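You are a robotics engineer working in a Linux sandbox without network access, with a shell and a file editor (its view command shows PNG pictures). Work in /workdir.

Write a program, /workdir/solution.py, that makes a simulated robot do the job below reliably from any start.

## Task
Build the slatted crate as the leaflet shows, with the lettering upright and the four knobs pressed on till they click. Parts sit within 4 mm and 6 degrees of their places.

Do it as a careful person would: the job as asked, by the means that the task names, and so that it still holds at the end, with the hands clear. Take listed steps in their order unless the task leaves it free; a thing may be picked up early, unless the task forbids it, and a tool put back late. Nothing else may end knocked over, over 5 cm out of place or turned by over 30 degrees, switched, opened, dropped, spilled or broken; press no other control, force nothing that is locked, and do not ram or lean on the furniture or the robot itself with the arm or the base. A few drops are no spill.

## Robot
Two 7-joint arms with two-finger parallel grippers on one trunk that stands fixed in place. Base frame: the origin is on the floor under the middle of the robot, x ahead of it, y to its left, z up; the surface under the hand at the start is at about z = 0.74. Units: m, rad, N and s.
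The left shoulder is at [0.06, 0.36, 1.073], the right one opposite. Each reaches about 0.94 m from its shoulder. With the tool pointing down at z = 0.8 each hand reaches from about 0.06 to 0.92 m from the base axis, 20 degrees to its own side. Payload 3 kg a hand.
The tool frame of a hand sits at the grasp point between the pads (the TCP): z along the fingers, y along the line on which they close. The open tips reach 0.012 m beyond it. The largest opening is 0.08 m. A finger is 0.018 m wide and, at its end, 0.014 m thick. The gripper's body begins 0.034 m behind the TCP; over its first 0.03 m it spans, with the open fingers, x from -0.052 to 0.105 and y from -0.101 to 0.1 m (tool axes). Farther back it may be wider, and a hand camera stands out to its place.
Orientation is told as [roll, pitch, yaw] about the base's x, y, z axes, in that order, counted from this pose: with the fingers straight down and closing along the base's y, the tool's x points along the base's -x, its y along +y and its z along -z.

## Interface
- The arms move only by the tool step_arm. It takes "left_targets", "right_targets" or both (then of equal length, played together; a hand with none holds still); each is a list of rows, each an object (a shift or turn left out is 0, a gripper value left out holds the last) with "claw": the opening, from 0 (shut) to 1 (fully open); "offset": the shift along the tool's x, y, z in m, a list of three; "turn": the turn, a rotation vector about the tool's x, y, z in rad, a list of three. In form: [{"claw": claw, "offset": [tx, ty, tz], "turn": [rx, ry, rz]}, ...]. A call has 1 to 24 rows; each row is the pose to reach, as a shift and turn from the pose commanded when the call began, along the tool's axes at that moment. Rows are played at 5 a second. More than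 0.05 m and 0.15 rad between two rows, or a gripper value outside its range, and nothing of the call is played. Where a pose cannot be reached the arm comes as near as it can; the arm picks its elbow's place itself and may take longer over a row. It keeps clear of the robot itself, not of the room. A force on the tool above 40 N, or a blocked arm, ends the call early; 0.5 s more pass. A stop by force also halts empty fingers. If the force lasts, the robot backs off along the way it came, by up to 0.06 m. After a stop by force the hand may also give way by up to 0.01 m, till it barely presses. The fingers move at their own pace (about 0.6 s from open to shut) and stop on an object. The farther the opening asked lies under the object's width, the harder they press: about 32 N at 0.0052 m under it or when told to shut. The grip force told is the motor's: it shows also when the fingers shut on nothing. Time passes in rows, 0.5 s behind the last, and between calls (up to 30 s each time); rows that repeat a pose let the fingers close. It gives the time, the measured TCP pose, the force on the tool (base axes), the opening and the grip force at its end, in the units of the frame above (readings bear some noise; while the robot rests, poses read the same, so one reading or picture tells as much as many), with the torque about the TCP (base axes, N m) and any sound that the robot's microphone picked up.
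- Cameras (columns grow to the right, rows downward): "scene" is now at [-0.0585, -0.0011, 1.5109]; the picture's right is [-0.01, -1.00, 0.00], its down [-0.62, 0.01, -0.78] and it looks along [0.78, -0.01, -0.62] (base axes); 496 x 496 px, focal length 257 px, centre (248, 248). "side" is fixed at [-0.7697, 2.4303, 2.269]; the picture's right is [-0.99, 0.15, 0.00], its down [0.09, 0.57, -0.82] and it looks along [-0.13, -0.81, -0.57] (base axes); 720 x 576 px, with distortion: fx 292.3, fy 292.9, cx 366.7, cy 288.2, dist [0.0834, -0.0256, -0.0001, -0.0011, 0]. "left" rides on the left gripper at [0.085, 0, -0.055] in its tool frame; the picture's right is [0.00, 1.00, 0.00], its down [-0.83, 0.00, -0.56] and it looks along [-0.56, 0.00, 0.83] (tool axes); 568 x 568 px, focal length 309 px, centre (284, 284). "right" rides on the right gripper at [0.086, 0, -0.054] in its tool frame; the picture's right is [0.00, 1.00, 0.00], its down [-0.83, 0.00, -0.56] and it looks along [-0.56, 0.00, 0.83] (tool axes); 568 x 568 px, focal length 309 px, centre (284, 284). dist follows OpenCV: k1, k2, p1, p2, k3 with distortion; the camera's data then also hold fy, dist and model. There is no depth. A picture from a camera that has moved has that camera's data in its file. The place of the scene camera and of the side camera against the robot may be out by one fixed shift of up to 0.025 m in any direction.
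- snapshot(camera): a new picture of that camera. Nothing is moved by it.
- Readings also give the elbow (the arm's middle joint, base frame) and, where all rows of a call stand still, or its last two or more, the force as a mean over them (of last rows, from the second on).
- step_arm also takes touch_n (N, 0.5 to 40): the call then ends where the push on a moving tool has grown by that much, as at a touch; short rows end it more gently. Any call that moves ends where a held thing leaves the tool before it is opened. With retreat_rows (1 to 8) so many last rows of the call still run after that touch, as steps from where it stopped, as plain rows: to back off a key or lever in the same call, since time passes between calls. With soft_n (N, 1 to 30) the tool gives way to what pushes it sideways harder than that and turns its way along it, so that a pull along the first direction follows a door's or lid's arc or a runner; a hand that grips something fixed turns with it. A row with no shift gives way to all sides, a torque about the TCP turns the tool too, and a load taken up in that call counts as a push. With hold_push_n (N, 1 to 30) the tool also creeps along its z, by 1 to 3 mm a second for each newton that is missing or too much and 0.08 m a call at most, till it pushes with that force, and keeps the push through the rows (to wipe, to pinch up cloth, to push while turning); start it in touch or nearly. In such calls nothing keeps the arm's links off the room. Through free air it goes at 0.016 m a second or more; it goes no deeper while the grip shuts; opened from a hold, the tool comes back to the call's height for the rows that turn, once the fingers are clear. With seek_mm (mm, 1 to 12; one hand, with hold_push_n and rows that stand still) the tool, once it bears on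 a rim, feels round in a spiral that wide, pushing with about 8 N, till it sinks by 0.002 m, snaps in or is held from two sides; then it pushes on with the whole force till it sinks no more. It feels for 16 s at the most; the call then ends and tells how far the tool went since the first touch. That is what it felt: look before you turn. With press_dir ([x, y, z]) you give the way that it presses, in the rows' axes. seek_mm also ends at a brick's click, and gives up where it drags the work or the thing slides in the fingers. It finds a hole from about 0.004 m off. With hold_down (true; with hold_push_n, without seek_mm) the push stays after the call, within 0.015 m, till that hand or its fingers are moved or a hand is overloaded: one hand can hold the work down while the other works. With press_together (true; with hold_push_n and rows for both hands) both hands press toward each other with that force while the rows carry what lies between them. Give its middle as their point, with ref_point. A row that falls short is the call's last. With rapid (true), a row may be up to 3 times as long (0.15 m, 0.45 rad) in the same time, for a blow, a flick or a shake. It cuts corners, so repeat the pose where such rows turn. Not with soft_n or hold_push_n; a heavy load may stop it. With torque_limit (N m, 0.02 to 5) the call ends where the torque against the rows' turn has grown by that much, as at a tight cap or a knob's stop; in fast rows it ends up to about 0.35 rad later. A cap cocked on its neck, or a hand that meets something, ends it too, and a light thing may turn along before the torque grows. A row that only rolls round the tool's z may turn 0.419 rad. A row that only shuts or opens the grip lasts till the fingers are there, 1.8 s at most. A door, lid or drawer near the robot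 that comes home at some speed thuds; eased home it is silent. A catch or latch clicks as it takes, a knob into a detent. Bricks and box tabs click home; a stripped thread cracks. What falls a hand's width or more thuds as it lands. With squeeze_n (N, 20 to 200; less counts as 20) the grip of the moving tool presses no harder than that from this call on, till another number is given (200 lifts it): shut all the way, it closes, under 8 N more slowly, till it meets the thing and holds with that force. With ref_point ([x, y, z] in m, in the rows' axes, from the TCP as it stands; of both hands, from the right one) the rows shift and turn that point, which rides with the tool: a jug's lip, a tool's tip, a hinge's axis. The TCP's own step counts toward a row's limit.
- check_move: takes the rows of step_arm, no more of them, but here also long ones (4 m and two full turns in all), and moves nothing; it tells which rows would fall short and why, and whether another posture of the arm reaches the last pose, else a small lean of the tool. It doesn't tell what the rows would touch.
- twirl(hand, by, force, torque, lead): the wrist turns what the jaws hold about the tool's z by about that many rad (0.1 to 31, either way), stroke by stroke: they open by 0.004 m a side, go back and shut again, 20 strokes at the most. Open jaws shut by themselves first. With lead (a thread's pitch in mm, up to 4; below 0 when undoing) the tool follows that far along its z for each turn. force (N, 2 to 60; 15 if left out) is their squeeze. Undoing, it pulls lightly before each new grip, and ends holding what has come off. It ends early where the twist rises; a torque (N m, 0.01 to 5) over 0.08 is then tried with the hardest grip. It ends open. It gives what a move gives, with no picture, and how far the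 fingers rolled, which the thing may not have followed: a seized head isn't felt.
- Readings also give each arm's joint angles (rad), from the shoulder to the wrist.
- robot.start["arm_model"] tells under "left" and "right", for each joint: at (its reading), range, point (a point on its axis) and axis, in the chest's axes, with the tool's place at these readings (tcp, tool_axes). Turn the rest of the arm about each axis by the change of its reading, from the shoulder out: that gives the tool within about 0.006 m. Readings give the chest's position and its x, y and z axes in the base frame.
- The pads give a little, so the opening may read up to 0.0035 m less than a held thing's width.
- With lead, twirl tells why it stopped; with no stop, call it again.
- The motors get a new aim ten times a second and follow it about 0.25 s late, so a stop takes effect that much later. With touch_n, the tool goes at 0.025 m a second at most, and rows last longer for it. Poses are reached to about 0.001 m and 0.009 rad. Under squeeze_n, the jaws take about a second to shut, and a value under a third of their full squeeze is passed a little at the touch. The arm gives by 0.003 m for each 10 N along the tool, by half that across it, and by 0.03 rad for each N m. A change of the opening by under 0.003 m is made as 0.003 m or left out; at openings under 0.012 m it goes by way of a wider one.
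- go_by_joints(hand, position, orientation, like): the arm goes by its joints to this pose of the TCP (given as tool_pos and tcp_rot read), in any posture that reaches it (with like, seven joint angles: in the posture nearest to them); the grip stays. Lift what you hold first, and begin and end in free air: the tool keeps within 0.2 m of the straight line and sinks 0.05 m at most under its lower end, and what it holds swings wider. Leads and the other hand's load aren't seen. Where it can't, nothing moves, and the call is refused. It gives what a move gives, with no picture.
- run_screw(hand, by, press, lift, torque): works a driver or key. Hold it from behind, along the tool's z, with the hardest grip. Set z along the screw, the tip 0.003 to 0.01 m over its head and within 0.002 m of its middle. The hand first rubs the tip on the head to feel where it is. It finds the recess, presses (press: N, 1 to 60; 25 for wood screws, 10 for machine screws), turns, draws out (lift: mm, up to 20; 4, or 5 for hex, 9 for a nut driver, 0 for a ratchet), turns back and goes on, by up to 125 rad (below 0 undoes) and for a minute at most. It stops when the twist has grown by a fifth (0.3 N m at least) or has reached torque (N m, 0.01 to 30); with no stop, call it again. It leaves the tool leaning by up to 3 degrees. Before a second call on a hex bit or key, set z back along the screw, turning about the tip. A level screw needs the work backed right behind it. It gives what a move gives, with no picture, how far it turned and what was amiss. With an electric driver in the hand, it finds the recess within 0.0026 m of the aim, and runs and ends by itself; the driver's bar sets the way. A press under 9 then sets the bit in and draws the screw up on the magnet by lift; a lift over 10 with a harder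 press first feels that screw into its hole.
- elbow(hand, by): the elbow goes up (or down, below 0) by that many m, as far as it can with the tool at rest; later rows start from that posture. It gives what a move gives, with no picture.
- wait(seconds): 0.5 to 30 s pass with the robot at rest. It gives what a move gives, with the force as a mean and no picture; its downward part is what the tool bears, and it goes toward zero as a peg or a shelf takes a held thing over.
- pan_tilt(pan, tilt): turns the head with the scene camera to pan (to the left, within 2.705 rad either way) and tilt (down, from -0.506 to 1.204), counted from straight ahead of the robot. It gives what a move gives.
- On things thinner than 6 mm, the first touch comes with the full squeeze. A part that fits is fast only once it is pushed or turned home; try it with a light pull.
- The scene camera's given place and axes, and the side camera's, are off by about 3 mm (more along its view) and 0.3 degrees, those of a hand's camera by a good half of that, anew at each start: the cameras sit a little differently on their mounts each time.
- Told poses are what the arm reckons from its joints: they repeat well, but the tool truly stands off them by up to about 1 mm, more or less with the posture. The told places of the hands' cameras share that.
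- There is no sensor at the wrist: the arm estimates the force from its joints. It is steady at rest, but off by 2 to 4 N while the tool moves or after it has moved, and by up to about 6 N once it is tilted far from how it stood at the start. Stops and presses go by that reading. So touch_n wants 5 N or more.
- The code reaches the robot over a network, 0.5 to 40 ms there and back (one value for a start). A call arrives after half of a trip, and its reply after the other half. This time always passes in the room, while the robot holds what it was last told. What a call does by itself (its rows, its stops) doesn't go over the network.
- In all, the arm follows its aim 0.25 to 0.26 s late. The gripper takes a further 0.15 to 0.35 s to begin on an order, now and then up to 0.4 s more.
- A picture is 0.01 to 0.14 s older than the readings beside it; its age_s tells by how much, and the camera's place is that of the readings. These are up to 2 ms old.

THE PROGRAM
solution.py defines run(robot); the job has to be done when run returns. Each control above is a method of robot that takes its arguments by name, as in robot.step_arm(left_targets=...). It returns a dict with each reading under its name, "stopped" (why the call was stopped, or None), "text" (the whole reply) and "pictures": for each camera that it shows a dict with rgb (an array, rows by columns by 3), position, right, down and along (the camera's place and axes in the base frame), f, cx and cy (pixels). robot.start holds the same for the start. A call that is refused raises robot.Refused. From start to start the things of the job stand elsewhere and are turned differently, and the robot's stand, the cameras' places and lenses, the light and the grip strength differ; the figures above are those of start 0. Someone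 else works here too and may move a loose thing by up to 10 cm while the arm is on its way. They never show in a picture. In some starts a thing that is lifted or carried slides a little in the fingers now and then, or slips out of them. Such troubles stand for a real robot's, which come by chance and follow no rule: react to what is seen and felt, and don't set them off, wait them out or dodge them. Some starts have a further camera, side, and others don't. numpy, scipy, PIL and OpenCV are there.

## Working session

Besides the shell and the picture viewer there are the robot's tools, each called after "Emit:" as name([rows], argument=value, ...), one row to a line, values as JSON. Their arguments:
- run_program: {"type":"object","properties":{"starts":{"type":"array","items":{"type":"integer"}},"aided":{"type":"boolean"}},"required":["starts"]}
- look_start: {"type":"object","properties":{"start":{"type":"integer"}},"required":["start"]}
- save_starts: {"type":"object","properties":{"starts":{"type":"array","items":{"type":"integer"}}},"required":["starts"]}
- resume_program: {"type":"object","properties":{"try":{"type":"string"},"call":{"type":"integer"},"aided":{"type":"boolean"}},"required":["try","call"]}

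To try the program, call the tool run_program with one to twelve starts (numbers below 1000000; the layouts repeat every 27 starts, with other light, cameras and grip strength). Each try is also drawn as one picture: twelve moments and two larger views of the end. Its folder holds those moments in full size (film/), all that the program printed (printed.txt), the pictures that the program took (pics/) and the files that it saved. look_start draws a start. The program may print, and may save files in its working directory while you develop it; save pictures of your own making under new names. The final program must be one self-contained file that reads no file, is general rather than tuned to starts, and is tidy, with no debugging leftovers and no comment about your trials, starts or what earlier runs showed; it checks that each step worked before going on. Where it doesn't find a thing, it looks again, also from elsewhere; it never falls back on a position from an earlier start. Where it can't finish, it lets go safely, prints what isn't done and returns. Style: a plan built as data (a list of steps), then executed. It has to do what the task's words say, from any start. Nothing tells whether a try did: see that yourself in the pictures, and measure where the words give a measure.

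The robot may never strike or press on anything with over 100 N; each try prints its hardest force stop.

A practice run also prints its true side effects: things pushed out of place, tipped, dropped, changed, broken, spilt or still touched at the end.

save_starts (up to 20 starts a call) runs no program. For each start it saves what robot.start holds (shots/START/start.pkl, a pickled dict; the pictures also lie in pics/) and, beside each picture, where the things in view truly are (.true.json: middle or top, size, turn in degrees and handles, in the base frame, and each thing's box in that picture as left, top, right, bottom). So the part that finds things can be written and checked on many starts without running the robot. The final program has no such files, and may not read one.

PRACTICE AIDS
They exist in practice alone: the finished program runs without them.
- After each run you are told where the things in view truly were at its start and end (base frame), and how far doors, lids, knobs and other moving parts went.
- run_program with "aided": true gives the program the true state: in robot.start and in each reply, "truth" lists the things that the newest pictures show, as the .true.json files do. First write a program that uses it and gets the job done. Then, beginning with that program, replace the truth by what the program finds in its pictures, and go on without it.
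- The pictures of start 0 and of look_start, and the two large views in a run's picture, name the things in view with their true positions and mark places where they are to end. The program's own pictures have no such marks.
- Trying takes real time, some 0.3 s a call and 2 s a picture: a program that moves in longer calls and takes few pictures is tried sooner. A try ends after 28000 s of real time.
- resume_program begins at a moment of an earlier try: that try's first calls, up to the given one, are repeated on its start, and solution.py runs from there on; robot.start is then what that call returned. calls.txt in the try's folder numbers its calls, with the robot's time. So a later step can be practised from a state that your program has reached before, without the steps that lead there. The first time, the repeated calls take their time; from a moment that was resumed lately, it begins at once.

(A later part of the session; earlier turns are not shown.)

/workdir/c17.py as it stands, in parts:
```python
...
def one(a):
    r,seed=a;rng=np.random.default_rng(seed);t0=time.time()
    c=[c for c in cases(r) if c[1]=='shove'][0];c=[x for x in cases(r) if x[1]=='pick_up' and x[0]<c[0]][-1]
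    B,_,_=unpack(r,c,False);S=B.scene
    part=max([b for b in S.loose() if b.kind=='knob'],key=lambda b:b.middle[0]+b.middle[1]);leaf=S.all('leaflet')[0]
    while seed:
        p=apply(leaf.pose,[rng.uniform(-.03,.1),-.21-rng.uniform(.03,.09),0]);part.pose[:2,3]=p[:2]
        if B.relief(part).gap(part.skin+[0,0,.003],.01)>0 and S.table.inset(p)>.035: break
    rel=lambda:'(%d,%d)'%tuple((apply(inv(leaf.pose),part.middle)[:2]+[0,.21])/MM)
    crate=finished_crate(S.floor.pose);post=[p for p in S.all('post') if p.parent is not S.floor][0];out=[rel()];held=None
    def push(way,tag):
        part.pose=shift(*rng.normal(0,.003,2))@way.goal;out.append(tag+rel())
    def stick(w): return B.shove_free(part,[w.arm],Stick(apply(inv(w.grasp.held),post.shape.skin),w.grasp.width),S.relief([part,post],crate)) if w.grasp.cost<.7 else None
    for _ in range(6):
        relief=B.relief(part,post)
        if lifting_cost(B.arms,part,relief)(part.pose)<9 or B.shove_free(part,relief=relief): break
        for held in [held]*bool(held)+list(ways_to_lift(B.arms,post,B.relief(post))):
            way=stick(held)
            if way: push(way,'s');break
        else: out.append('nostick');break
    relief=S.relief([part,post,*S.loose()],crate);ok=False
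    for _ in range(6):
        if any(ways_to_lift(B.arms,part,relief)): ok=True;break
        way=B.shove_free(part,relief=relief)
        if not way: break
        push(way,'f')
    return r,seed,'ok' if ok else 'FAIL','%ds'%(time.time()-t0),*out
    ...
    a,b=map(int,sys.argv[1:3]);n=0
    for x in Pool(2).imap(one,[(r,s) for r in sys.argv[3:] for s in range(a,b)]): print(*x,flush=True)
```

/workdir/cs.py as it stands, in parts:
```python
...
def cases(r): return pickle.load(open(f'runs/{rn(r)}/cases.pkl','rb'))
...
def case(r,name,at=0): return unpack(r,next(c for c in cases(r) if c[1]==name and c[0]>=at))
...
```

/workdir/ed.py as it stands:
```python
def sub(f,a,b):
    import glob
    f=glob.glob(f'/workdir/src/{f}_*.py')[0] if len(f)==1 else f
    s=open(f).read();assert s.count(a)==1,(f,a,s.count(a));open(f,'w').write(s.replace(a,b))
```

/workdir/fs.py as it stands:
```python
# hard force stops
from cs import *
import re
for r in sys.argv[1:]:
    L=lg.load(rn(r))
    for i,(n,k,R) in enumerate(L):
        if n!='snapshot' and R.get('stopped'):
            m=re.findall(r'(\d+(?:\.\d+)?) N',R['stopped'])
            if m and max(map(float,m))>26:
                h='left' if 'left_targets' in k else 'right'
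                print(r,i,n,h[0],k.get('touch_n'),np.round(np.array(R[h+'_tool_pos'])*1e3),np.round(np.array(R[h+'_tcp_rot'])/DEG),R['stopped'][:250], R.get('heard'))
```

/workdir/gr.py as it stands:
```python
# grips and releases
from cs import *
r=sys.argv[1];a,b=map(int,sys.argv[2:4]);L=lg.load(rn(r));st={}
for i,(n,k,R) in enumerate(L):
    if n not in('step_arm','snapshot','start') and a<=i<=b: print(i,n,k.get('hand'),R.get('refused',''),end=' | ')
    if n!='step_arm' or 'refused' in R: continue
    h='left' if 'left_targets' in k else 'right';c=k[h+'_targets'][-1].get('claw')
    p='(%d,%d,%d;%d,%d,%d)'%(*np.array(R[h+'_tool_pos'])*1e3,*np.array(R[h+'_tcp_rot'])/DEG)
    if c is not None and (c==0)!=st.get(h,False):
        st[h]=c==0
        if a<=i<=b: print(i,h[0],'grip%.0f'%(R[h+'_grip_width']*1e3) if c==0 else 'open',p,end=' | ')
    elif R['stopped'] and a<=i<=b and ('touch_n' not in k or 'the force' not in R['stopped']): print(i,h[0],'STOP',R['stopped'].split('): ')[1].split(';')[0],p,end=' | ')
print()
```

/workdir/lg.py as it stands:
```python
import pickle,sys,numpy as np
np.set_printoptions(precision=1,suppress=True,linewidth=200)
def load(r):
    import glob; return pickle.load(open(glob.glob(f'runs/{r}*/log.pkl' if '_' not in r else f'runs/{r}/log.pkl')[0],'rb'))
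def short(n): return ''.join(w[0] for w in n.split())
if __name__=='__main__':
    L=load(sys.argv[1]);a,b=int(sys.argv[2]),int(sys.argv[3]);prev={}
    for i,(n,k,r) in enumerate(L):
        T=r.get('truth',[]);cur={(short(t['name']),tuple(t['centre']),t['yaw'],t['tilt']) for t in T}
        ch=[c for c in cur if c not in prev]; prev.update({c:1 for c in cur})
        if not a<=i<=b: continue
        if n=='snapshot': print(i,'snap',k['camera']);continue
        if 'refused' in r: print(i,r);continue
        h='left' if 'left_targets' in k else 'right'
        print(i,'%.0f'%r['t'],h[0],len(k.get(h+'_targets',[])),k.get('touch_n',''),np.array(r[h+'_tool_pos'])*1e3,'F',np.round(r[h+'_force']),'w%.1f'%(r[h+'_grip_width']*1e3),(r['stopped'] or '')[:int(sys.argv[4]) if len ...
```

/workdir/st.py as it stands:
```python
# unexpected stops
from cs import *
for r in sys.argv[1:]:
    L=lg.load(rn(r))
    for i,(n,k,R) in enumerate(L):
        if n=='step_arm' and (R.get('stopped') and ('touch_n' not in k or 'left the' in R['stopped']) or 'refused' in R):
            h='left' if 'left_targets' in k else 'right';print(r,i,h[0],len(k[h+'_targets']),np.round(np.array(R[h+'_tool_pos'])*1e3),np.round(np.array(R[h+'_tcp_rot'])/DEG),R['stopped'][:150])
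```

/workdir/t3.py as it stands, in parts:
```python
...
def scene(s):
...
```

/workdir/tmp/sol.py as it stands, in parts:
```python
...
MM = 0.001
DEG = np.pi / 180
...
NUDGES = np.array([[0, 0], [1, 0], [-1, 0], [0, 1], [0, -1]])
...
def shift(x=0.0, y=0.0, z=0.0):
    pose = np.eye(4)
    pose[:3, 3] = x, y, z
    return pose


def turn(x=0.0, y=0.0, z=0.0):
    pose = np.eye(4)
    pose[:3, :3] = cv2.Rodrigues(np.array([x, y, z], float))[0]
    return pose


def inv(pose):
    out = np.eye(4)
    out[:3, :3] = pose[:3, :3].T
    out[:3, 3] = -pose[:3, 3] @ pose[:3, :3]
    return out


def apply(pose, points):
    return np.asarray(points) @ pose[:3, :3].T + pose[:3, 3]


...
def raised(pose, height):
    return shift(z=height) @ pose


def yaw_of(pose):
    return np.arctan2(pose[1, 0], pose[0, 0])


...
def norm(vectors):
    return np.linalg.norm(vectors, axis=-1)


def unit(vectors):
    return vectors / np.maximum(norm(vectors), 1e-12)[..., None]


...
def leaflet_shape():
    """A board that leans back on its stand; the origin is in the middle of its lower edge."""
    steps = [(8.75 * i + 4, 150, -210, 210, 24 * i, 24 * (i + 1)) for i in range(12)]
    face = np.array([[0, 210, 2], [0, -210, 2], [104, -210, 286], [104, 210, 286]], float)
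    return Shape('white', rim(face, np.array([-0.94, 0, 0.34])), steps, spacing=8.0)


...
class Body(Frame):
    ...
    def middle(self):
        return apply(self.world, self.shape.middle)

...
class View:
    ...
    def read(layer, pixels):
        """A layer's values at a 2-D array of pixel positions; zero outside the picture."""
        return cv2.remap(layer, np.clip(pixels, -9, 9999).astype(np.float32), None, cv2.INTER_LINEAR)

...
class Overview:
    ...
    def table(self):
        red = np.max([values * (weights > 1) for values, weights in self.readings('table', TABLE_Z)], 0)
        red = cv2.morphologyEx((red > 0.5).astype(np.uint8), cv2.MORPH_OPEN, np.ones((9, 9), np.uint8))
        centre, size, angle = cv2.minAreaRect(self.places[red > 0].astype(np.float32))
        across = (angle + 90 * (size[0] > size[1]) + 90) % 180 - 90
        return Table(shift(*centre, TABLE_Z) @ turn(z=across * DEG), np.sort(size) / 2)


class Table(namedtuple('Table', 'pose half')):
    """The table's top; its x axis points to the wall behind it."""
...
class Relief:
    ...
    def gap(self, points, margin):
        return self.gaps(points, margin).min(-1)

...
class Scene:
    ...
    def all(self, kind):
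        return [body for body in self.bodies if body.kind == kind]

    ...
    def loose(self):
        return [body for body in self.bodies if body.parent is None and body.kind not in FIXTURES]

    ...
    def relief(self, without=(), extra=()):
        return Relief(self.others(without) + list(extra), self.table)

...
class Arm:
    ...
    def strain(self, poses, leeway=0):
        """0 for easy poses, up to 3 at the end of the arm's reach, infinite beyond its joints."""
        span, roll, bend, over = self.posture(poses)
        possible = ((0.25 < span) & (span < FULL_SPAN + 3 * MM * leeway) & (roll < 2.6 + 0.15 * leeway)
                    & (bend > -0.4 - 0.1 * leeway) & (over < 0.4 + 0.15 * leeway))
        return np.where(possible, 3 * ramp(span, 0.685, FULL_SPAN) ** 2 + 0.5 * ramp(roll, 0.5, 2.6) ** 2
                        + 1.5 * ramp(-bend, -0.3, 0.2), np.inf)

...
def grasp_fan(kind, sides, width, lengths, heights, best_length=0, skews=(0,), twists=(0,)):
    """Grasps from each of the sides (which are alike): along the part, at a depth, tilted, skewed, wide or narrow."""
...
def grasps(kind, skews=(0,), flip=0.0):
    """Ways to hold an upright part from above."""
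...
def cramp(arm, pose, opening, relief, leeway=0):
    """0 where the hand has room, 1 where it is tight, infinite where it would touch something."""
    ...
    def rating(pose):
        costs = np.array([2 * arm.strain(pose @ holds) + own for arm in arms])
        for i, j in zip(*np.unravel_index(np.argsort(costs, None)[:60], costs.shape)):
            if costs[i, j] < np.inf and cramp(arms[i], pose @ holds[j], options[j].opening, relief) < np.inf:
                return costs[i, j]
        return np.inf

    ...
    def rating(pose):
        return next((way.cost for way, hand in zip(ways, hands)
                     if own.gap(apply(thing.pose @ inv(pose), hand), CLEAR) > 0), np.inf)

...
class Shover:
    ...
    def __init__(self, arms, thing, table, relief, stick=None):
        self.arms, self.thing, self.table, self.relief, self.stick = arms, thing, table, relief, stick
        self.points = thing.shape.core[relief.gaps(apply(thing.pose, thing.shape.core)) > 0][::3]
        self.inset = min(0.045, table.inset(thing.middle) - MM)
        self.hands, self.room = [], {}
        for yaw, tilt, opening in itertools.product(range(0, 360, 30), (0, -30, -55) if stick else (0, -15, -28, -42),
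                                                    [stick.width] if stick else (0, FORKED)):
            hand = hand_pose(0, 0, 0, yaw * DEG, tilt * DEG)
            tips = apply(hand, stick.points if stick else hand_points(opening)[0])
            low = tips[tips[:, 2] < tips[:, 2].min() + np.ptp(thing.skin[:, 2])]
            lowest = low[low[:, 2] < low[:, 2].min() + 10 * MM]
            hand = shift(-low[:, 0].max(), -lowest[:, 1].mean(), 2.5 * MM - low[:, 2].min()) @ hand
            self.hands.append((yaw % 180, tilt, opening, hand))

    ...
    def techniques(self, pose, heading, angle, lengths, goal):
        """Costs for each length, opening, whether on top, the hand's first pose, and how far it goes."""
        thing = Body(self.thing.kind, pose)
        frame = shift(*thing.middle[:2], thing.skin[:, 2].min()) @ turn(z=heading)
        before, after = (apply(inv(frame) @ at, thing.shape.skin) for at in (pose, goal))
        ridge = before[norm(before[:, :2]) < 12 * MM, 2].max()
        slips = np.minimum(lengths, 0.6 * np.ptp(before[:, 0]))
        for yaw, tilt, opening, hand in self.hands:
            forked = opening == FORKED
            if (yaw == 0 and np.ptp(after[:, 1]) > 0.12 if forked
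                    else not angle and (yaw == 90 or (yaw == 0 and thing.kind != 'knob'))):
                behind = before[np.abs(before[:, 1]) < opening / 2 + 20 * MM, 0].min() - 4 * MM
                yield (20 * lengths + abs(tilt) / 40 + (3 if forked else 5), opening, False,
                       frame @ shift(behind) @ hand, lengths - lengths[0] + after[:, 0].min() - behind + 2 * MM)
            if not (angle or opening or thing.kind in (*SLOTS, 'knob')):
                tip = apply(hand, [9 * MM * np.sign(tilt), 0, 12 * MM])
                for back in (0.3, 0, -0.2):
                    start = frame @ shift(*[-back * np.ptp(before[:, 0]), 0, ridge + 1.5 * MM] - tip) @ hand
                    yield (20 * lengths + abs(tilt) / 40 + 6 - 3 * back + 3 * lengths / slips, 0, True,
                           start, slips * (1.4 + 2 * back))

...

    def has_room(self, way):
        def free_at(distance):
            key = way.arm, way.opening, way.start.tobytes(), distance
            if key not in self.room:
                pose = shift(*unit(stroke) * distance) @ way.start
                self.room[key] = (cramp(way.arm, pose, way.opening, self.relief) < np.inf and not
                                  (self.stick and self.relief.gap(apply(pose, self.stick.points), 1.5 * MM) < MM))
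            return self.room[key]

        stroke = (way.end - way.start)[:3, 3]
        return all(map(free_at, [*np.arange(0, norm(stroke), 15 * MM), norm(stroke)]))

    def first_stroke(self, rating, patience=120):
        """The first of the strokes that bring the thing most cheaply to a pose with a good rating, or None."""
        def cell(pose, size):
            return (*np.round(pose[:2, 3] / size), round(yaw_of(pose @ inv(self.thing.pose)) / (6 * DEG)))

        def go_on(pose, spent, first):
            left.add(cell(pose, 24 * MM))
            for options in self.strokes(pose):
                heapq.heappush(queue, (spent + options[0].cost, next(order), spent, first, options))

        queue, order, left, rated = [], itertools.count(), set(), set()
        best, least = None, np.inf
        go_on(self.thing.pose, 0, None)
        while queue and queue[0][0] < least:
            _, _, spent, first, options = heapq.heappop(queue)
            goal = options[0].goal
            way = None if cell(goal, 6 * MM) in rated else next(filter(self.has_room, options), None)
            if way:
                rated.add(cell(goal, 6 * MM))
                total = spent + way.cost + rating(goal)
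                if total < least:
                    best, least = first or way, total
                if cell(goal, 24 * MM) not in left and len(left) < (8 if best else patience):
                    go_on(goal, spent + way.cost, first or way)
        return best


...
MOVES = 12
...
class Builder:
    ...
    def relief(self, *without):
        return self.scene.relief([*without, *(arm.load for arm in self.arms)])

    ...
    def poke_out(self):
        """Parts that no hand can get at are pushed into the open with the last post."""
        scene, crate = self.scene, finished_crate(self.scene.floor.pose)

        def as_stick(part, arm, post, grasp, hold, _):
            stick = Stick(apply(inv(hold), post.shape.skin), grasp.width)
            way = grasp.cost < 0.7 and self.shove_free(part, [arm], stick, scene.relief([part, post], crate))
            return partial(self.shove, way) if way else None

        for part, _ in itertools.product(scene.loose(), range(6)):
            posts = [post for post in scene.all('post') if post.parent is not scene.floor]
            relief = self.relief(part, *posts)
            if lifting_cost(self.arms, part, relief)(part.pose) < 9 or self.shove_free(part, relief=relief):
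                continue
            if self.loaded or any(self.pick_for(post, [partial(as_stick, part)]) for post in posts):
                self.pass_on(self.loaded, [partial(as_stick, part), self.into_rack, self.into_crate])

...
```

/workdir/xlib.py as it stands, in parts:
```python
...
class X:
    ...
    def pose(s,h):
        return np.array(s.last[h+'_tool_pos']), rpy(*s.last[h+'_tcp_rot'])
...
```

```bash
cd /workdir && python - <<'E'
s=open('c17.py').read()
s=s.replace("key=lambda b:b.middle[0]+b.middle[1])","key=lambda b:-norm(b.middle-[.9,-.2,.75]))").replace("while seed:","while seed>=100:")
s=s.replace("c=[c for c in cases(r) if c[1]=='shove'][0]","c=[c for c in cases(r) if c[1]=='shove'][0]")
s=s.replace("    rel=lambda","    part.pose=shift(*rng.normal(0,.0015,2))@part.pose;leaf.pose=shift(*rng.normal(0,.002,2))@leaf.pose;S.table=Table(shift(rng.normal(0,.003))@S.table.pose,S.table.half)\n    rel=lambda")
s=s.replace("print(*x,flush=True)","(x[2]=='FAIL' or os.environ.get('V')) and print(*x,flush=True);n+=len(x)-5\n    print('strokes',n)")
open('c17.py','w').write(s)
E
time OMP_NUM_THREADS=1 timeout 570 python c17.py 0 40 202 198 209 83 90 110
```

```text
202 11 FAIL 2s (78,-56) s(22,-21) s(8,-11) nostick
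202 18 FAIL 1s (78,-59) s(61,-48) s(61,-107) f(70,-94)
198 6 FAIL 1s (81,-41) nostick
198 13 FAIL 2s (75,-49) s(104,-59) nostick
198 14 FAIL 2s (79,-40) s(96,-48) nostick
198 23 FAIL 1s (76,-39) nostick
198 25 FAIL 2s (76,-39) s(93,-44) nostick
198 30 FAIL 2s (79,-42) s(100,-53) nostick
209 0 FAIL 2s (61,-43) s(34,-24) s(13,-20) s(-21,-15)
209 12 FAIL 2s (60,-43) s(29,-29) s(-21,-18)
209 17 FAIL 1s (65,-40) s(37,-27) s(-19,-14)
209 21 FAIL 1s (66,-44) s(36,-31) s(-13,-20)
209 25 FAIL 1s (63,-38) s(38,-20) nostick
209 26 FAIL 0s (57,-51)
90 5 FAIL 2s (74,-47) s(109,-68) nostick
90 6 FAIL 2s (82,-41) nostick
90 14 FAIL 2s (79,-40) s(97,-47) nostick
90 18 FAIL 2s (73,-43) s(110,-64) nostick
90 23 FAIL 1s (76,-39) nostick
90 25 FAIL 1s (76,-39) s(93,-44) nostick
90 30 FAIL 2s (79,-42) s(100,-53) nostick
strokes 524
real	3m35.833s
user	7m2.471s
sys	0m4.691s
```

```bash
cd /workdir && cat load.py | head -20; python - <<'E'
from cs import *
for r in ('202','198','209','83','110','90','84','111','212'):
    B,a,k=case(r,'fit_part',0);S=B.scene;l=S.all('leaflet')[0]
    print(r,(S.table.pose[:2,3]/MM).round(),(S.table.half/MM).round(),round(yaw_of(S.table.pose)/DEG,1),'leaf',(l.pose[:2,3]/MM).round(),round(yaw_of(l.pose)/DEG,1),'wall',((S.table.half[0]-apply(inv(S.table.pose)@l.pose,[0,-.21,0])[0])/MM).round(),[((apply(inv(l.pose),b.middle)[:2]+[0,.21])/MM).round().tolist() for b in S.loose() if b.middle[0]>.84])
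E
```

```text
import glob,pickle,sys,types,time
src=''.join(open(f).read() for f in sorted(glob.glob('/workdir/src/[a-y]_*.py')))
import os; os.environ.get('KEEP') or open('/workdir/tmp/sol.py','w').write(src); sys.path.insert(0,'/workdir/tmp')
from sol import *
import sol
from mont import mont
from truths import truth
np.set_printoptions(precision=2,suppress=True,linewidth=200)
def old_views(path):
    mounts={h:Frame(NOMINAL_MOUNT.copy()) for h in('left','right')}; V=[]
    for l in pickle.load(open(path+'/log.pkl','rb')):
        h=l['cam'];p=l['pic']
        if h not in mounts: continue
        C=np.eye(4);C[:3,:3]=Rotation.from_matrix(np.c_[p['right'],p['down'],p['along']]).as_matrix()
        T=C@inv(NOMINAL_MOUNT);T[:3,3]=l['state'][h+'_tool_pos']
        v=View(p,Frame(T),mounts[h],hand_bodies(Frame(T),l['state'][h+'_grip_width'])[:3]);v.h=h;V.append(v)
    return V,mounts
def draw(v,bodies,blockers=(),k=2,crop=False):
    im=cv2.resize(np.clip(v.image[:,:,::-1]*1.3,0,255).astype('u1'),None,fx=k,fy=k,interpolation=cv2.INTER_CUBIC); A=[]
    for b in bodies:
202 [748.  48.] [244. 621.] 0.0 leaf [840.  48.] 1.9 wall 146.0 [[81.0, -60.0]]
198 [748.  49.] [241. 623.] 0.0 leaf [837.  22.] 0.4 wall 152.0 [[75.0, -44.0]]
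209 [750.  49.] [243. 625.] 0.0 leaf [843.  35.] -1.1 wall 154.0 [[62.0, -43.0]]
83 [748.  99.] [244. 627.] 0.0 leaf [842. 100.] -0.0 wall 152.0 [[82.0, -95.0]]
110 [745.  98.] [241. 623.] 0.0 leaf [842.  99.] -0.1 wall 145.0 [[81.0, -96.0]]
90 [748.  48.] [244. 627.] 0.0 leaf [837.  22.] 0.3 wall 155.0 [[75.0, -44.0]]
84 [748.  97.] [244. 625.] 0.0 leaf [843. 100.] -0.1 wall 151.0 [[15.0, -106.0]]
111 [750. 102.] [243. 627.] 0.0 leaf [842. 100.] -0.1 wall 151.0 [[16.0, -106.0]]
212 [748. 147.] [244. 630.] 0.0 leaf [842. 106.] 0.8 wall 148.0 []
```

```bash
cd /workdir && rm -rf tmp/src028 && cp -r src tmp/src028 && python - <<'E'
from ed import sub
sub('f','''            relief = self.relief(part, *posts)
''','''            relief = scene.relief([part, *posts], crate)
''')
sub('e','''                total = spent + way.cost + rating(goal)
                if total < least:
''','''                total = spent + way.cost + rating(goal)
                if total < least:
                    total += sum(6 * np.isinf(rating(shift(*nudge * SCATTER) @ goal)) for nudge in NUDGES[1:])
                if total < least:
''')
sub('e','''BOWL =''','''SCATTER = 7 * MM  # how far off its goal a pushed thing may end
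BOWL =''')
s=open('c17.py').read().replace("relief=B.relief(part,post)","relief=S.relief([part,post],crate)");open('c17.py','w').write(s)
E
time OMP_NUM_THREADS=1 timeout 570 python c17.py 0 40 202 198 209 83
```

```text
202 11 FAIL 3s (78,-56) s(22,-21) s(8,-11) nostick
198 6 FAIL 1s (81,-41) nostick
198 13 FAIL 2s (75,-49) s(104,-59) nostick
198 14 FAIL 2s (79,-40) s(96,-48) nostick
198 23 FAIL 1s (76,-39) nostick
198 25 FAIL 2s (76,-39) s(93,-44) nostick
198 30 FAIL 2s (79,-42) s(100,-53) nostick
209 25 FAIL 1s (63,-38) s(38,-20) nostick
209 26 FAIL 0s (57,-51)
strokes 361
real	2m35.471s
user	5m4.550s
sys	0m3.075s
```

```bash
cd /workdir && python - <<'E'
from ed import sub
sub('e','(0, -30, -55) if stick','(0, -30, -48, -66) if stick')
sub('e','range(0, 360, 15), [0])','range(0, 360, 10), [0])')
E
time OMP_NUM_THREADS=1 V=1 timeout 570 python c17.py 0 32 198 209 202 | awk '$3=="FAIL" || NR%4==0'
```

```text
198 3 ok 2s (77,-47) s(80,-76) s(79,-119)
198 6 FAIL 4s (81,-41) s(99,-47) nostick
198 7 ok 3s (75,-42) s(86,-50) s(97,-90) s(94,-177)
198 11 ok 3s (72,-41) s(84,-47) s(91,-84) s(60,-221)
198 15 ok 0s (72,-44) s(74,-121)
198 19 ok 4s (73,-41) s(83,-47) s(84,-61) s(85,-120)
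198 23 FAIL 4s (76,-39) s(94,-57) s(105,-110) s(40,-52)
198 25 FAIL 5s (76,-39) s(103,-57) s(84,-35) nostick
198 27 ok 3s (75,-41) s(88,-49) s(94,-66) s(89,-180)
198 31 ok 3s (73,-42) s(87,-47) s(95,-83) s(92,-166)
209 3 ok 3s (64,-45) s(79,-57) s(83,-83) s(37,-51)
209 6 FAIL 8s (68,-40) s(95,-45) s(114,-52) s(119,-67) s(105,-58) s(111,-83) s(89,-59)
209 7 ok 3s (62,-41) s(45,-33) s(-10,-14) s(-6,-43)
209 11 ok 3s (59,-40) s(44,-30) s(-16,-8) s(-14,-42)
209 15 ok 3s (59,-43) s(84,-55) s(90,-73) s(99,-174)
209 19 ok 5s (60,-40) s(71,-44) s(34,-22) s(13,-17) s(-16,-11) s(-10,-44)
209 23 ok 4s (63,-38) s(42,-27) s(14,-15) s(-14,-9) s(-8,-49)
209 25 FAIL 5s (63,-38) s(52,-27) s(5,-5) nostick
209 26 FAIL 0s (57,-51)
209 27 ok 3s (62,-39) s(47,-32) s(-9,-13) s(-1,-44)
209 31 ok 7s (60,-40) s(76,-43) s(92,-45) s(103,-47) s(113,-80) s(118,-223) s(28,-327)
202 3 ok 2s (82,-62) s(84,-84) s(64,-181)
202 7 ok 1s (81,-57) s(91,-144) s(71,-125)
202 11 ok 1s (78,-56) s(90,-142) s(60,-113)
202 15 ok 0s (77,-60) s(78,-128)
202 19 ok 2s (79,-57) s(92,-166) s(47,-275)
202 23 ok 2s (81,-55) s(88,-139) s(66,-115)
202 27 ok 2s (80,-56) s(93,-144) s(66,-119)
202 31 ok 1s (79,-57) s(96,-166) s(48,-289)
real	2m10.925s
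user	4m16.735s
sys	0m2.025s
```

```bash
cd /workdir && python - <<'E'
from ed import sub
sub('e','''    def has_room(self, way):
        def free_at(distance):
            key = way.arm, way.opening, way.start.tobytes(), distance
            if key not in self.room:
                pose = shift(*unit(stroke) * distance) @ way.start
                self.room[key] = (cramp(way.arm, pose, way.opening, self.relief) < np.inf and not
                                  (self.stick and self.relief.gap(apply(pose, self.stick.points), 1.5 * MM) < MM))
            return self.room[key]
''','''    def has_room(self, way, spare=0.0):
        def free_at(distance):
            key = way.arm, way.opening, way.start.tobytes(), distance, spare
            if key not in self.room:
                pose = shift(*unit(stroke) * distance) @ way.start
                self.room[key] = (cramp(way.arm, pose, way.opening, self.relief, -spare / SCATTER) < np.inf
                                  and not (self.stick and self.relief.gap(apply(pose, self.stick.points), spare) < MM))
            return self.room[key]
''')
sub('e','''    def first_stroke(self''','''    def roomiest(self, options, is_first):
        """The cheapest way that has room; a later stroke of the stick costs more if scatter could spoil it."""
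        for spare in [0] if is_first or not self.stick else [SCATTER, SCATTER / 2, 0]:
            way = next((way for way in options if self.has_room(way) and self.has_room(way, spare)), None)
            if way:
                return way._replace(cost=way.cost + 20 * (1 - spare / SCATTER) * bool(self.stick and not is_first))
        return None

    def first_stroke(self''')
sub('e','else next(filter(self.has_room, options), None)','else self.roomiest(options, first is None)')
sub('e',"0].min() - 4 * MM","0].min() - 3 * MM")
sub('e',"self.inset = min(0.045,","self.inset = min(0.03 if stick else 0.045,")
sub('f','itertools.product(scene.loose(), range(6))','itertools.product(scene.loose(), range(MOVES))')
s=open('c17.py').read().replace("range(6)","range(12)");open('c17.py','w').write(s)
E
time OMP_NUM_THREADS=1 V=1 timeout 570 python c17.py 0 32 198 209 202 | awk '$3=="FAIL" || NR%4==0'
```

```text
198 3 ok 1s (77,-47) s(80,-76) s(79,-119)
198 6 FAIL 7s (81,-41) s(100,-45) s(119,-52) nostick
198 7 ok 2s (75,-42) s(76,-65) s(80,-123)
198 11 ok 0s (72,-41) s(70,-111)
198 15 ok 0s (72,-44) s(74,-121)
198 19 ok 0s (73,-41) s(68,-111)
198 23 ok 7s (76,-39) s(104,-56) s(123,-156) s(117,-203) s(42,-328)
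198 25 FAIL 5s (76,-39) s(94,-42) nostick
198 27 ok 9s (75,-41) s(89,-47) s(113,-60) s(112,-77) s(108,-195) s(42,-304)
198 31 ok 0s (73,-42) s(73,-111)
209 3 ok 2s (64,-45) s(79,-57) s(79,-115)
209 7 ok 5s (62,-41) s(90,-51) s(117,-170) s(69,-305)
209 11 ok 4s (59,-40) s(44,-30) s(-16,-8) s(-14,-42)
209 15 ok 3s (59,-43) s(84,-55) s(90,-73) s(99,-174)
209 19 ok 5s (60,-40) s(71,-44) s(85,-47) s(102,-128) s(84,-111)
209 23 ok 5s (63,-38) s(87,-45) s(104,-121) s(116,-168) s(68,-305)
209 25 FAIL 8s (63,-38) s(96,-45) s(109,-46) nostick
209 26 FAIL 0s (57,-51)
209 27 ok 5s (62,-39) s(84,-48) s(103,-127) s(107,-168)
209 31 ok 1s (60,-40) s(76,-43) s(91,-110)
202 3 ok 3s (82,-62) s(101,-195) s(17,-334)
202 7 ok 2s (81,-57) s(95,-168) s(52,-289)
202 11 ok 2s (78,-56) s(93,-165) s(47,-282)
202 15 ok 0s (77,-60) s(78,-128)
202 19 ok 3s (79,-57) s(92,-166) s(47,-275)
202 23 ok 3s (81,-55) s(96,-186) s(15,-320)
202 27 ok 2s (80,-56) s(97,-168) s(51,-296)
202 31 ok 2s (79,-57) s(96,-166) s(48,-289)
real	2m33.554s
user	5m0.710s
sys	0m1.733s
```

```bash
cd /workdir && python - <<'E'
from ed import sub
sub('d','''    def at_ease(self''','''    def lifting_strain(self, poses, leeway=0, lift=0.05):
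        """The strain at poses that the hand has to rise from as well."""
        return np.maximum(self.strain(poses, leeway), self.strain(raised(poses, lift), leeway))

    def at_ease(self''')
sub('e','np.maximum(arm.strain(poses), arm.strain(raised(poses, lift)))','arm.lifting_strain(poses, lift=lift)')
sub('e','np.maximum(arm.strain(poses), arm.strain(raised(poses, 0.05))) + own','arm.lifting_strain(poses) + own')
sub('e','2 * arm.strain(pose @ holds) + own','2 * arm.lifting_strain(pose @ holds) + own')
sub('e','np.maximum(arm.strain(poses, leeway), arm.strain(raised(poses, 0.05), leeway))','arm.lifting_strain(poses, leeway)')
sub('e','np.maximum(arm.strain(poses @ hold), arm.strain(raised(poses, 0.05) @ hold))','arm.lifting_strain(poses @ hold)')
sub('e','arm.strain(np.array([poses, raised(poses, 0.05)])).max(0)','arm.lifting_strain(poses)')
E
OMP_NUM_THREADS=1 V=1 python c17.py 26 27 209; python - <<'E'
from cs import *
B,a,k=case('202','fit_part',445);S=B.scene
kn=[b for b in S.loose() if b.middle[0]>0.8][0];leaf=S.all('leaflet')[0];R=B.relief(kn)
G=grasp_fan('knob',[turn(z=a*DEG) for a in range(0,360,15)],24,(0,5),(5,8))
G0=grasps('knob');print(len(G),len(G0))
arm=B.arms[1]
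for y in range(-12,-80,-6):
    row=''
    for x in range(-40,130,8):
        kn.pose[:2,3]=apply(leaf.pose,[x*MM,y*MM-.21,0])[:2]
        def ok(G):
            P=kn.pose@np.array([g.pose for g in G]);s=arm.lifting_strain(P)
            return any(c<np.inf and cramp(arm,p,g.opening,R)<np.inf for c,p,g in zip(s,P,G))
        row+='#' if ok(G0) else '+' if ok(G) else '.'
    print(y,row)
E
```

```text
209 26 ok 1s (57,-51) s(57,-107)
strokes 1
3168 528
-12 ###++++...............
-18 #####++...............
-24 #####++...............
-30 #####++++.............
-36 ######++#+.+..........
-42 ##########++..........
-48 ##########++..........
-54 ##########++..........
-60 ###########+..........
-66 ###########++.........
-72 ###########++.........
-78 ###########++.........
```

```bash
cd /workdir && python c3.py 198 200 560; echo; python gr.py 198 255 380; python st.py 84 201; python fs.py 201; python c3.py 84 0 110; echo; python c3.py 207 250 340; echo; python c3.py 211 280 360
```

```text
| 209:SPS1 l^ >f | 238:SPS2 l^ 245:>f! 259:track=0.93 | 259:SPS2 259:l^sps(796,330,767 80°)! 278:track=0.94 | 278:SPS2 278:l^sps(794,329,767 79°)! 297:track=0.95 | 297:SPS2 297:l^sps(793,329,766 65°)! 316:conf sr(836,400,747)=0.00 316:track=0.89 | 316:SPS2 l^sps(790,325,772 21°) 322:>s! 326:measure_load! 326:conf sr(836,400,747)=0.00 326:locate=0.00 345:locate=1.00 | 347:SPS2 >s l^ >f | 386:LGS1 l^ >f | 403:LGS2 l^ >f | 420:SGS1 l^ >f | 438:SGS2 l^ >f | 466:B1 r^b(622,-393,745) >f | 483:B2 r^b(718,-226,745) 490:>(698,-300 0°) 496:r^b(698,-300,746)! | 500:B2 r^b(698,-339,745) >f | 516:K1 l^k(698,549,750) >f | 533:K2 533:r^k(598,-250,750)! 536:conf k(598,-250,750)=0.00 550:track=0.90 | 550:K2 r^k(528,-194,750) >f 

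265 l grip50 (834,362,790;9,19,-141) | 266 l open (834,362,790;9,19,-141) | 284 l grip50 (835,359,790;10,19,-145) | 285 l open (835,359,790;11,19,-145) | 302 l grip11 (837,358,792;-16,-14,29) | 303 l open (836,358,792;-15,-14,29) | 321 l grip6 (776,322,778;-17,-1,23) | 355 l open (839,437,771;0,9,-155) | 363 l grip6 (827,432,773;0,0,24) | 365 l open (801,456,773;0,0,9) | 373 l grip6 (777,452,773;0,10,10) | 
84 37 r 12 [568.  20. 880.] [-0.  0. 92.] stopped in row 11 (right hand): the held thing left the tool; the commanded pose is now the measured one
84 246 l 20 [676. 325. 829.] [  0.  -0. -56.] stopped in row 7 (left hand): the held thing left the tool; the commanded pose is now the measured one
84 355 l 24 [788. 200. 886.] [  0. -17. -77.] stopped in row 17 (left hand): the held thing left the tool; the commanded pose is now the measured one
84 375 l 6 [765. 323. 784.] [  0. -10. -82.] stopped in row 6 (left hand): the held thing left the tool; the commanded pose is now the measured one
201 352 step_arm r 31 [545.  99. 877.] [-0. -1. 64.] stopped in row 16 (right hand): the force on the tool passed its limit at 40 N (the readings are from after the stop); the commanded pose is now the measured one snap
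r^k(710,-61,750) 24:>(598,-202 0°) | 30:P1 r^ 36:>f! 37:recover! 54:track=0.84 | 54:P1 l^p(546,-26,753 90°) 61:>(573,-302 0°) r^p(573,-302,807) >f | 99:P2 r^ >f 

| 258:SGS2 l^ >f | 275:B1 275:r^b(662,-417,746)! | 280:B1 280:r^b(659,-380,746)! | 284:B1 r^b(659,-358,746) >f | 300:B2 300:rpushb(875,-286,746)-55-8 r^b(816,-295,745) >f | 328:K1 r^k(596,-443,750) >f 

| 287:SGS2 l^ >f | 315:B1 315:r^b(673,-476,746)! 318:conf b(673,-476,746)=0.00 330:track=0.92 | 330:B1 r^b(759,-501,745) >f | 346:B2 r^b(650,-271,745) >f 
```

```bash
cd /workdir && cat c9.py c2.py; python c9.py 198:259 198:297 ; cp tmp/a.png tmp/b.png; python c2.py 207 bar 275 290; python c2.py 198 bar 483 510;  python lg.py 028_start84 34 42 120 | grep -v snap
```

```text
from cs import *
ims=[]
for a in sys.argv[1:]:
    r,at=a.split(':');B,(S,V,p,rad),_=case(r,'track_down',int(at));L=S.track_down(V,p,rad);print(a,L,p.middle)
    V=sorted(V,key=lambda v:-len(v.visible_edges(p,S.bodies)))[:3];ims+=[draw(v,[p],S.bodies) for v in V]
mont(ims,3,'tmp/a.png',(480,480))
# confirm cases: predicted pose, measured pose
from cs import *
r,kind=sys.argv[1:3];a,b=map(int,sys.argv[3:5]) if len(sys.argv)>3 else (0,9999);ims=[]
for c in cases(r):
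    if c[1]=='confirm' and a<=c[0]<=b and kind in unpack(r,c,False)[1][2].kind:
        B,(S,V,p,*G),_=unpack(r,c);q=p.pose;ok=S.confirm(V,p,*G);f=lambda P:'%d,%d,%d°'%(*P[:2,3]*1e3,yaw_of(P)/DEG)
        print(c[0],f(q),'->',f(p.pose),c[3],'%.2f'%S.likeness(V,S.group(p)),end=' | ')
        if not c[3] or a==b: ims+=[draw(v,S.group(p),S.bodies) for v in V]
if ims: mont(ims[:6],3,'tmp/a.png',(480,480))
print()
198:259 0.9275563356995643 [0.8 0.3 0.8]
198:297 0.9534995362792 [0.8 0.3 0.8]
278 662,-417,88° -> 659,-380,88° True 0.54 | 282 659,-380,88° -> 659,-358,88° True 0.84 | 286 659,-358,88° -> 659,-357,88° True 0.95 | 
486 718,-226,87° -> 718,-226,87° True 0.97 | 498 698,-300,90° -> 698,-339,89° True 0.93 | 502 698,-339,89° -> 698,-339,89° True 0.96 | 
34 92 r 6 7 [ 796.2 -176.6  847.3] F [2. 0. 2.] w44.9 
35 94 r 3  [ 796.3 -176.5  847.4] F [ 1. -0.  1.] w25.6 
36 95 r 6  [ 796.  -176.4  874.8] F [-0. -1. -1.] w25.6 
37 98 r 12  [568.3  20.5 880.2] F [ 1. -0. -0.] w15.6 stopped in row 11 (right hand): the held thing left the tool; the commanded pose is now the measured one
38 99 l 2  [ 660.   499.8 1019.8] F [ 0.  1. -0.] w80.0 
39 100 r 2  [568.4  20.6 880.1] F [ 1. -0. -0.] w0.0 
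40 101 l 2  [ 660.   499.8 1019.7] F [ 0.  1. -0.] w80.0 
41 102 r 3  [568.4  20.6 880.1] F [ 1. -0. -0.] w44.2 
42 104 r 2  [568.4  20.6 880.1] F [ 1. -0. -0.] w44.2 
```

View /workdir/tmp/b.png

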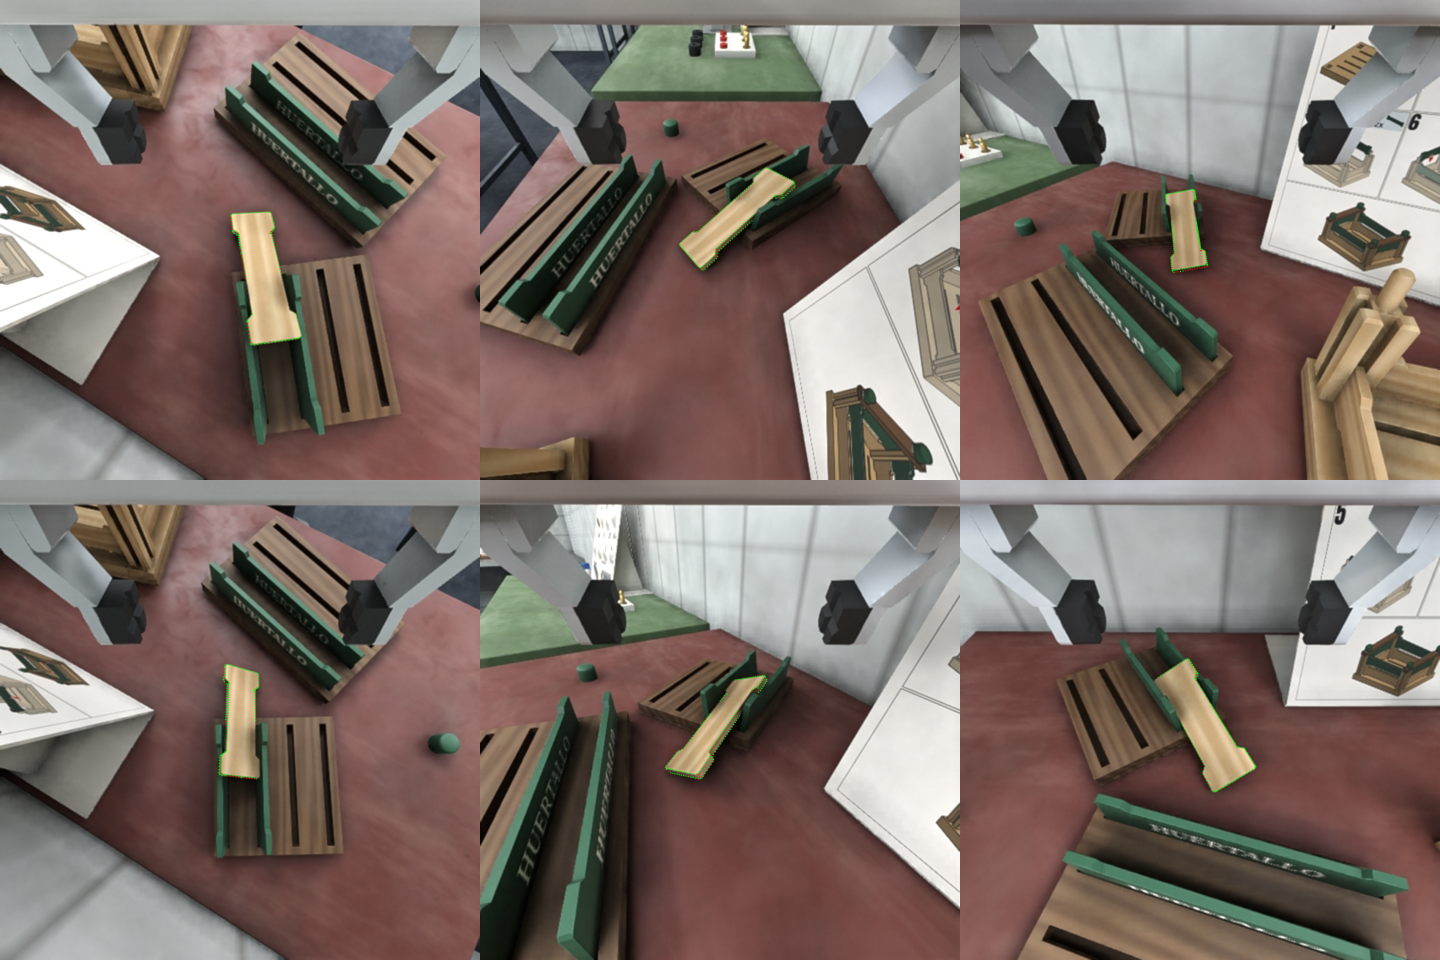

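```bash
cd /workdir && ls && wc -l src/*.py && diff -r tmp/src028 src | head -300
```

```text
__pycache__
c1.py
c10.py
c11.py
c12.py
c13.py
c14.py
c15.py
c16.py
c17.py
c2.py
c3.py
c4.py
c5.py
c6.py
c7.py
c8.py
c9.py
cs.py
dbg.py
dr.py
dry.sh
dryd.sh
ed.py
ends.py
fs.py
gr.py
h.sh
ks.py
lay.py
lg.py
load.py
mk.sh
mont.py
par.sh
pics
rp.py
runs
short.py
shots
smoke.py
solution.py
src
st.py
start0
t1.py
t10.py
t11.py
t12.py
t2.py
t3.py
t4.py
t5.py
t6.py
t7.py
t8.py
t9.py
tmp
truths.py
xlib.py
   357 src/a_geometry.py
   294 src/b_vision.py
   138 src/b_vision2.py
   231 src/c_scene.py
   155 src/d_arm.py
   580 src/e_planning.py
   579 src/f_skills.py
    43 src/g_plan.py
    83 src/z_debug.py
  2460 total
diff -r tmp/src028/d_arm.py src/d_arm.py
71a72,75
>     def lifting_strain(self, poses, leeway=0, lift=0.05):
>         """The strain at poses that the hand has to rise from as well."""
>         return np.maximum(self.strain(poses, leeway), self.strain(raised(poses, lift), leeway))
> 
diff -r tmp/src028/e_planning.py src/e_planning.py
10a11
> SCATTER = 7 * MM  # how far off its goal a pushed thing may end
104c105
<         strain = np.maximum(arm.strain(poses), arm.strain(raised(poses, lift)))
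---
>         strain = arm.lifting_strain(poses, lift=lift)
128c129
<     costs = np.array([np.maximum(arm.strain(poses), arm.strain(raised(poses, 0.05))) + own for arm in arms])
---
>     costs = np.array([arm.lifting_strain(poses) + own for arm in arms])
151c152
<         costs = np.array([2 * arm.strain(pose @ holds) + own for arm in arms])
---
>         costs = np.array([2 * arm.lifting_strain(pose @ holds) + own for arm in arms])
163c164
<     costs = np.maximum(arm.strain(poses, leeway), arm.strain(raised(poses, 0.05), leeway))
---
>     costs = arm.lifting_strain(poses, leeway)
455c456
<     costs = np.repeat(costs, len(yaws)) + np.maximum(arm.strain(poses @ hold), arm.strain(raised(poses, 0.05) @ hold))
---
>     costs = np.repeat(costs, len(yaws)) + arm.lifting_strain(poses @ hold)
470c471
<         self.inset = min(0.045, table.inset(thing.middle) - MM)
---
>         self.inset = min(0.03 if stick else 0.045, table.inset(thing.middle) - MM)
472c473
<         for yaw, tilt, opening in itertools.product(range(0, 360, 30), (0, -30, -55) if stick else (0, -15, -28, -42),
---
>         for yaw, tilt, opening in itertools.product(range(0, 360, 30), (0, -30, -48, -66) if stick else (0, -15, -28, -42),
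504c505
<                 behind = before[np.abs(before[:, 1]) < opening / 2 + 20 * MM, 0].min() - 4 * MM
---
>                 behind = before[np.abs(before[:, 1]) < opening / 2 + 20 * MM, 0].min() - 3 * MM
517c518
<         moves = (itertools.product(range(0, 360, 15), [0]) if self.thing.kind == 'knob'
---
>         moves = (itertools.product(range(0, 360, 10), [0]) if self.thing.kind == 'knob'
527c528
<                 strain = arm.strain(np.array([poses, raised(poses, 0.05)])).max(0)
---
>                 strain = arm.lifting_strain(poses)
533c534
<     def has_room(self, way):
---
>     def has_room(self, way, spare=0.0):
535c536
<             key = way.arm, way.opening, way.start.tobytes(), distance
---
>             key = way.arm, way.opening, way.start.tobytes(), distance, spare
538,539c539,540
<                 self.room[key] = (cramp(way.arm, pose, way.opening, self.relief) < np.inf and not
<                                   (self.stick and self.relief.gap(apply(pose, self.stick.points), 1.5 * MM) < MM))
---
>                 self.room[key] = (cramp(way.arm, pose, way.opening, self.relief, -spare / SCATTER) < np.inf
>                                   and not (self.stick and self.relief.gap(apply(pose, self.stick.points), spare) < MM))
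544a546,553
>     def roomiest(self, options, is_first):
>         """The cheapest way that has room; a later stroke of the stick costs more if scatter could spoil it."""
>         for spare in [0] if is_first or not self.stick else [SCATTER, SCATTER / 2, 0]:
>             way = next((way for way in options if self.has_room(way) and self.has_room(way, spare)), None)
>             if way:
>                 return way._replace(cost=way.cost + 20 * (1 - spare / SCATTER) * bool(self.stick and not is_first))
>         return None
> 
561c570
<             way = None if cell(goal, 6 * MM) in rated else next(filter(self.has_room, options), None)
---
>             way = None if cell(goal, 6 * MM) in rated else self.roomiest(options, first is None)
564a574,575
>                 if total < least:
>                     total += sum(6 * np.isinf(rating(shift(*nudge * SCATTER) @ goal)) for nudge in NUDGES[1:])
diff -r tmp/src028/f_skills.py src/f_skills.py
512c512
<         for part, _ in itertools.product(scene.loose(), range(6)):
---
>         for part, _ in itertools.product(scene.loose(), range(MOVES)):
514c514
<             relief = self.relief(part, *posts)
---
>             relief = scene.relief([part, *posts], crate)
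```

```bash
cd /workdir && cat mk.sh par.sh smoke.py && nproc
```

```text
#!/bin/sh
cd /workdir; if [ "$1" = final ]; then cat src/[a-y]_*.py > solution.py; else cat src/[a-z]_*.py > solution.py; fi; python -m py_compile solution.py && wc -l solution.py
# par.sh MODE N... : t4.py on two cores
cd /workdir; export OMP_NUM_THREADS=1 OPENBLAS_NUM_THREADS=1; m=$1; shift; python load.py; echo "$@" | tr ' ' '\n' | KEEP=1 xargs -P2 -I{} python t4.py $m {} 2>&1 | sort -n -s
# ideal robot + recorded pictures: catches plain coding errors early in a run
import sys,os,pickle,types,glob,numpy as np,cv2
sys.path.insert(0,'/workdir');os.chdir('/workdir')
from cs import pics
L,P=pics('018_start73');P={i:os.path.abspath(p) for i,p in P.items()}
m=types.ModuleType('m');exec(open('solution.py').read(),m.__dict__)
class End(BaseException): pass
class R:
    class Refused(Exception): pass
    start=L[0][2];i=0
    def nxt(s,name):
        s.i+=1
        if s.i>45 or L[s.i][0]!=name: raise End
        return L[s.i][2]
    def step_arm(s,**k): return s.nxt('step_arm')
    def snapshot(s,camera):
        r=s.nxt('snapshot')
        if camera not in r['pictures']: raise End
        return {'pictures':{camera:dict(r['pictures'][camera],rgb=cv2.imread(P[s.i])[:,:,::-1])}}
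os.makedirs('tmp/smoke',exist_ok=True);os.chdir('tmp/smoke');r=R()
try: m.run(r)
except End: print('smoke ok to call',r.i)
2
```

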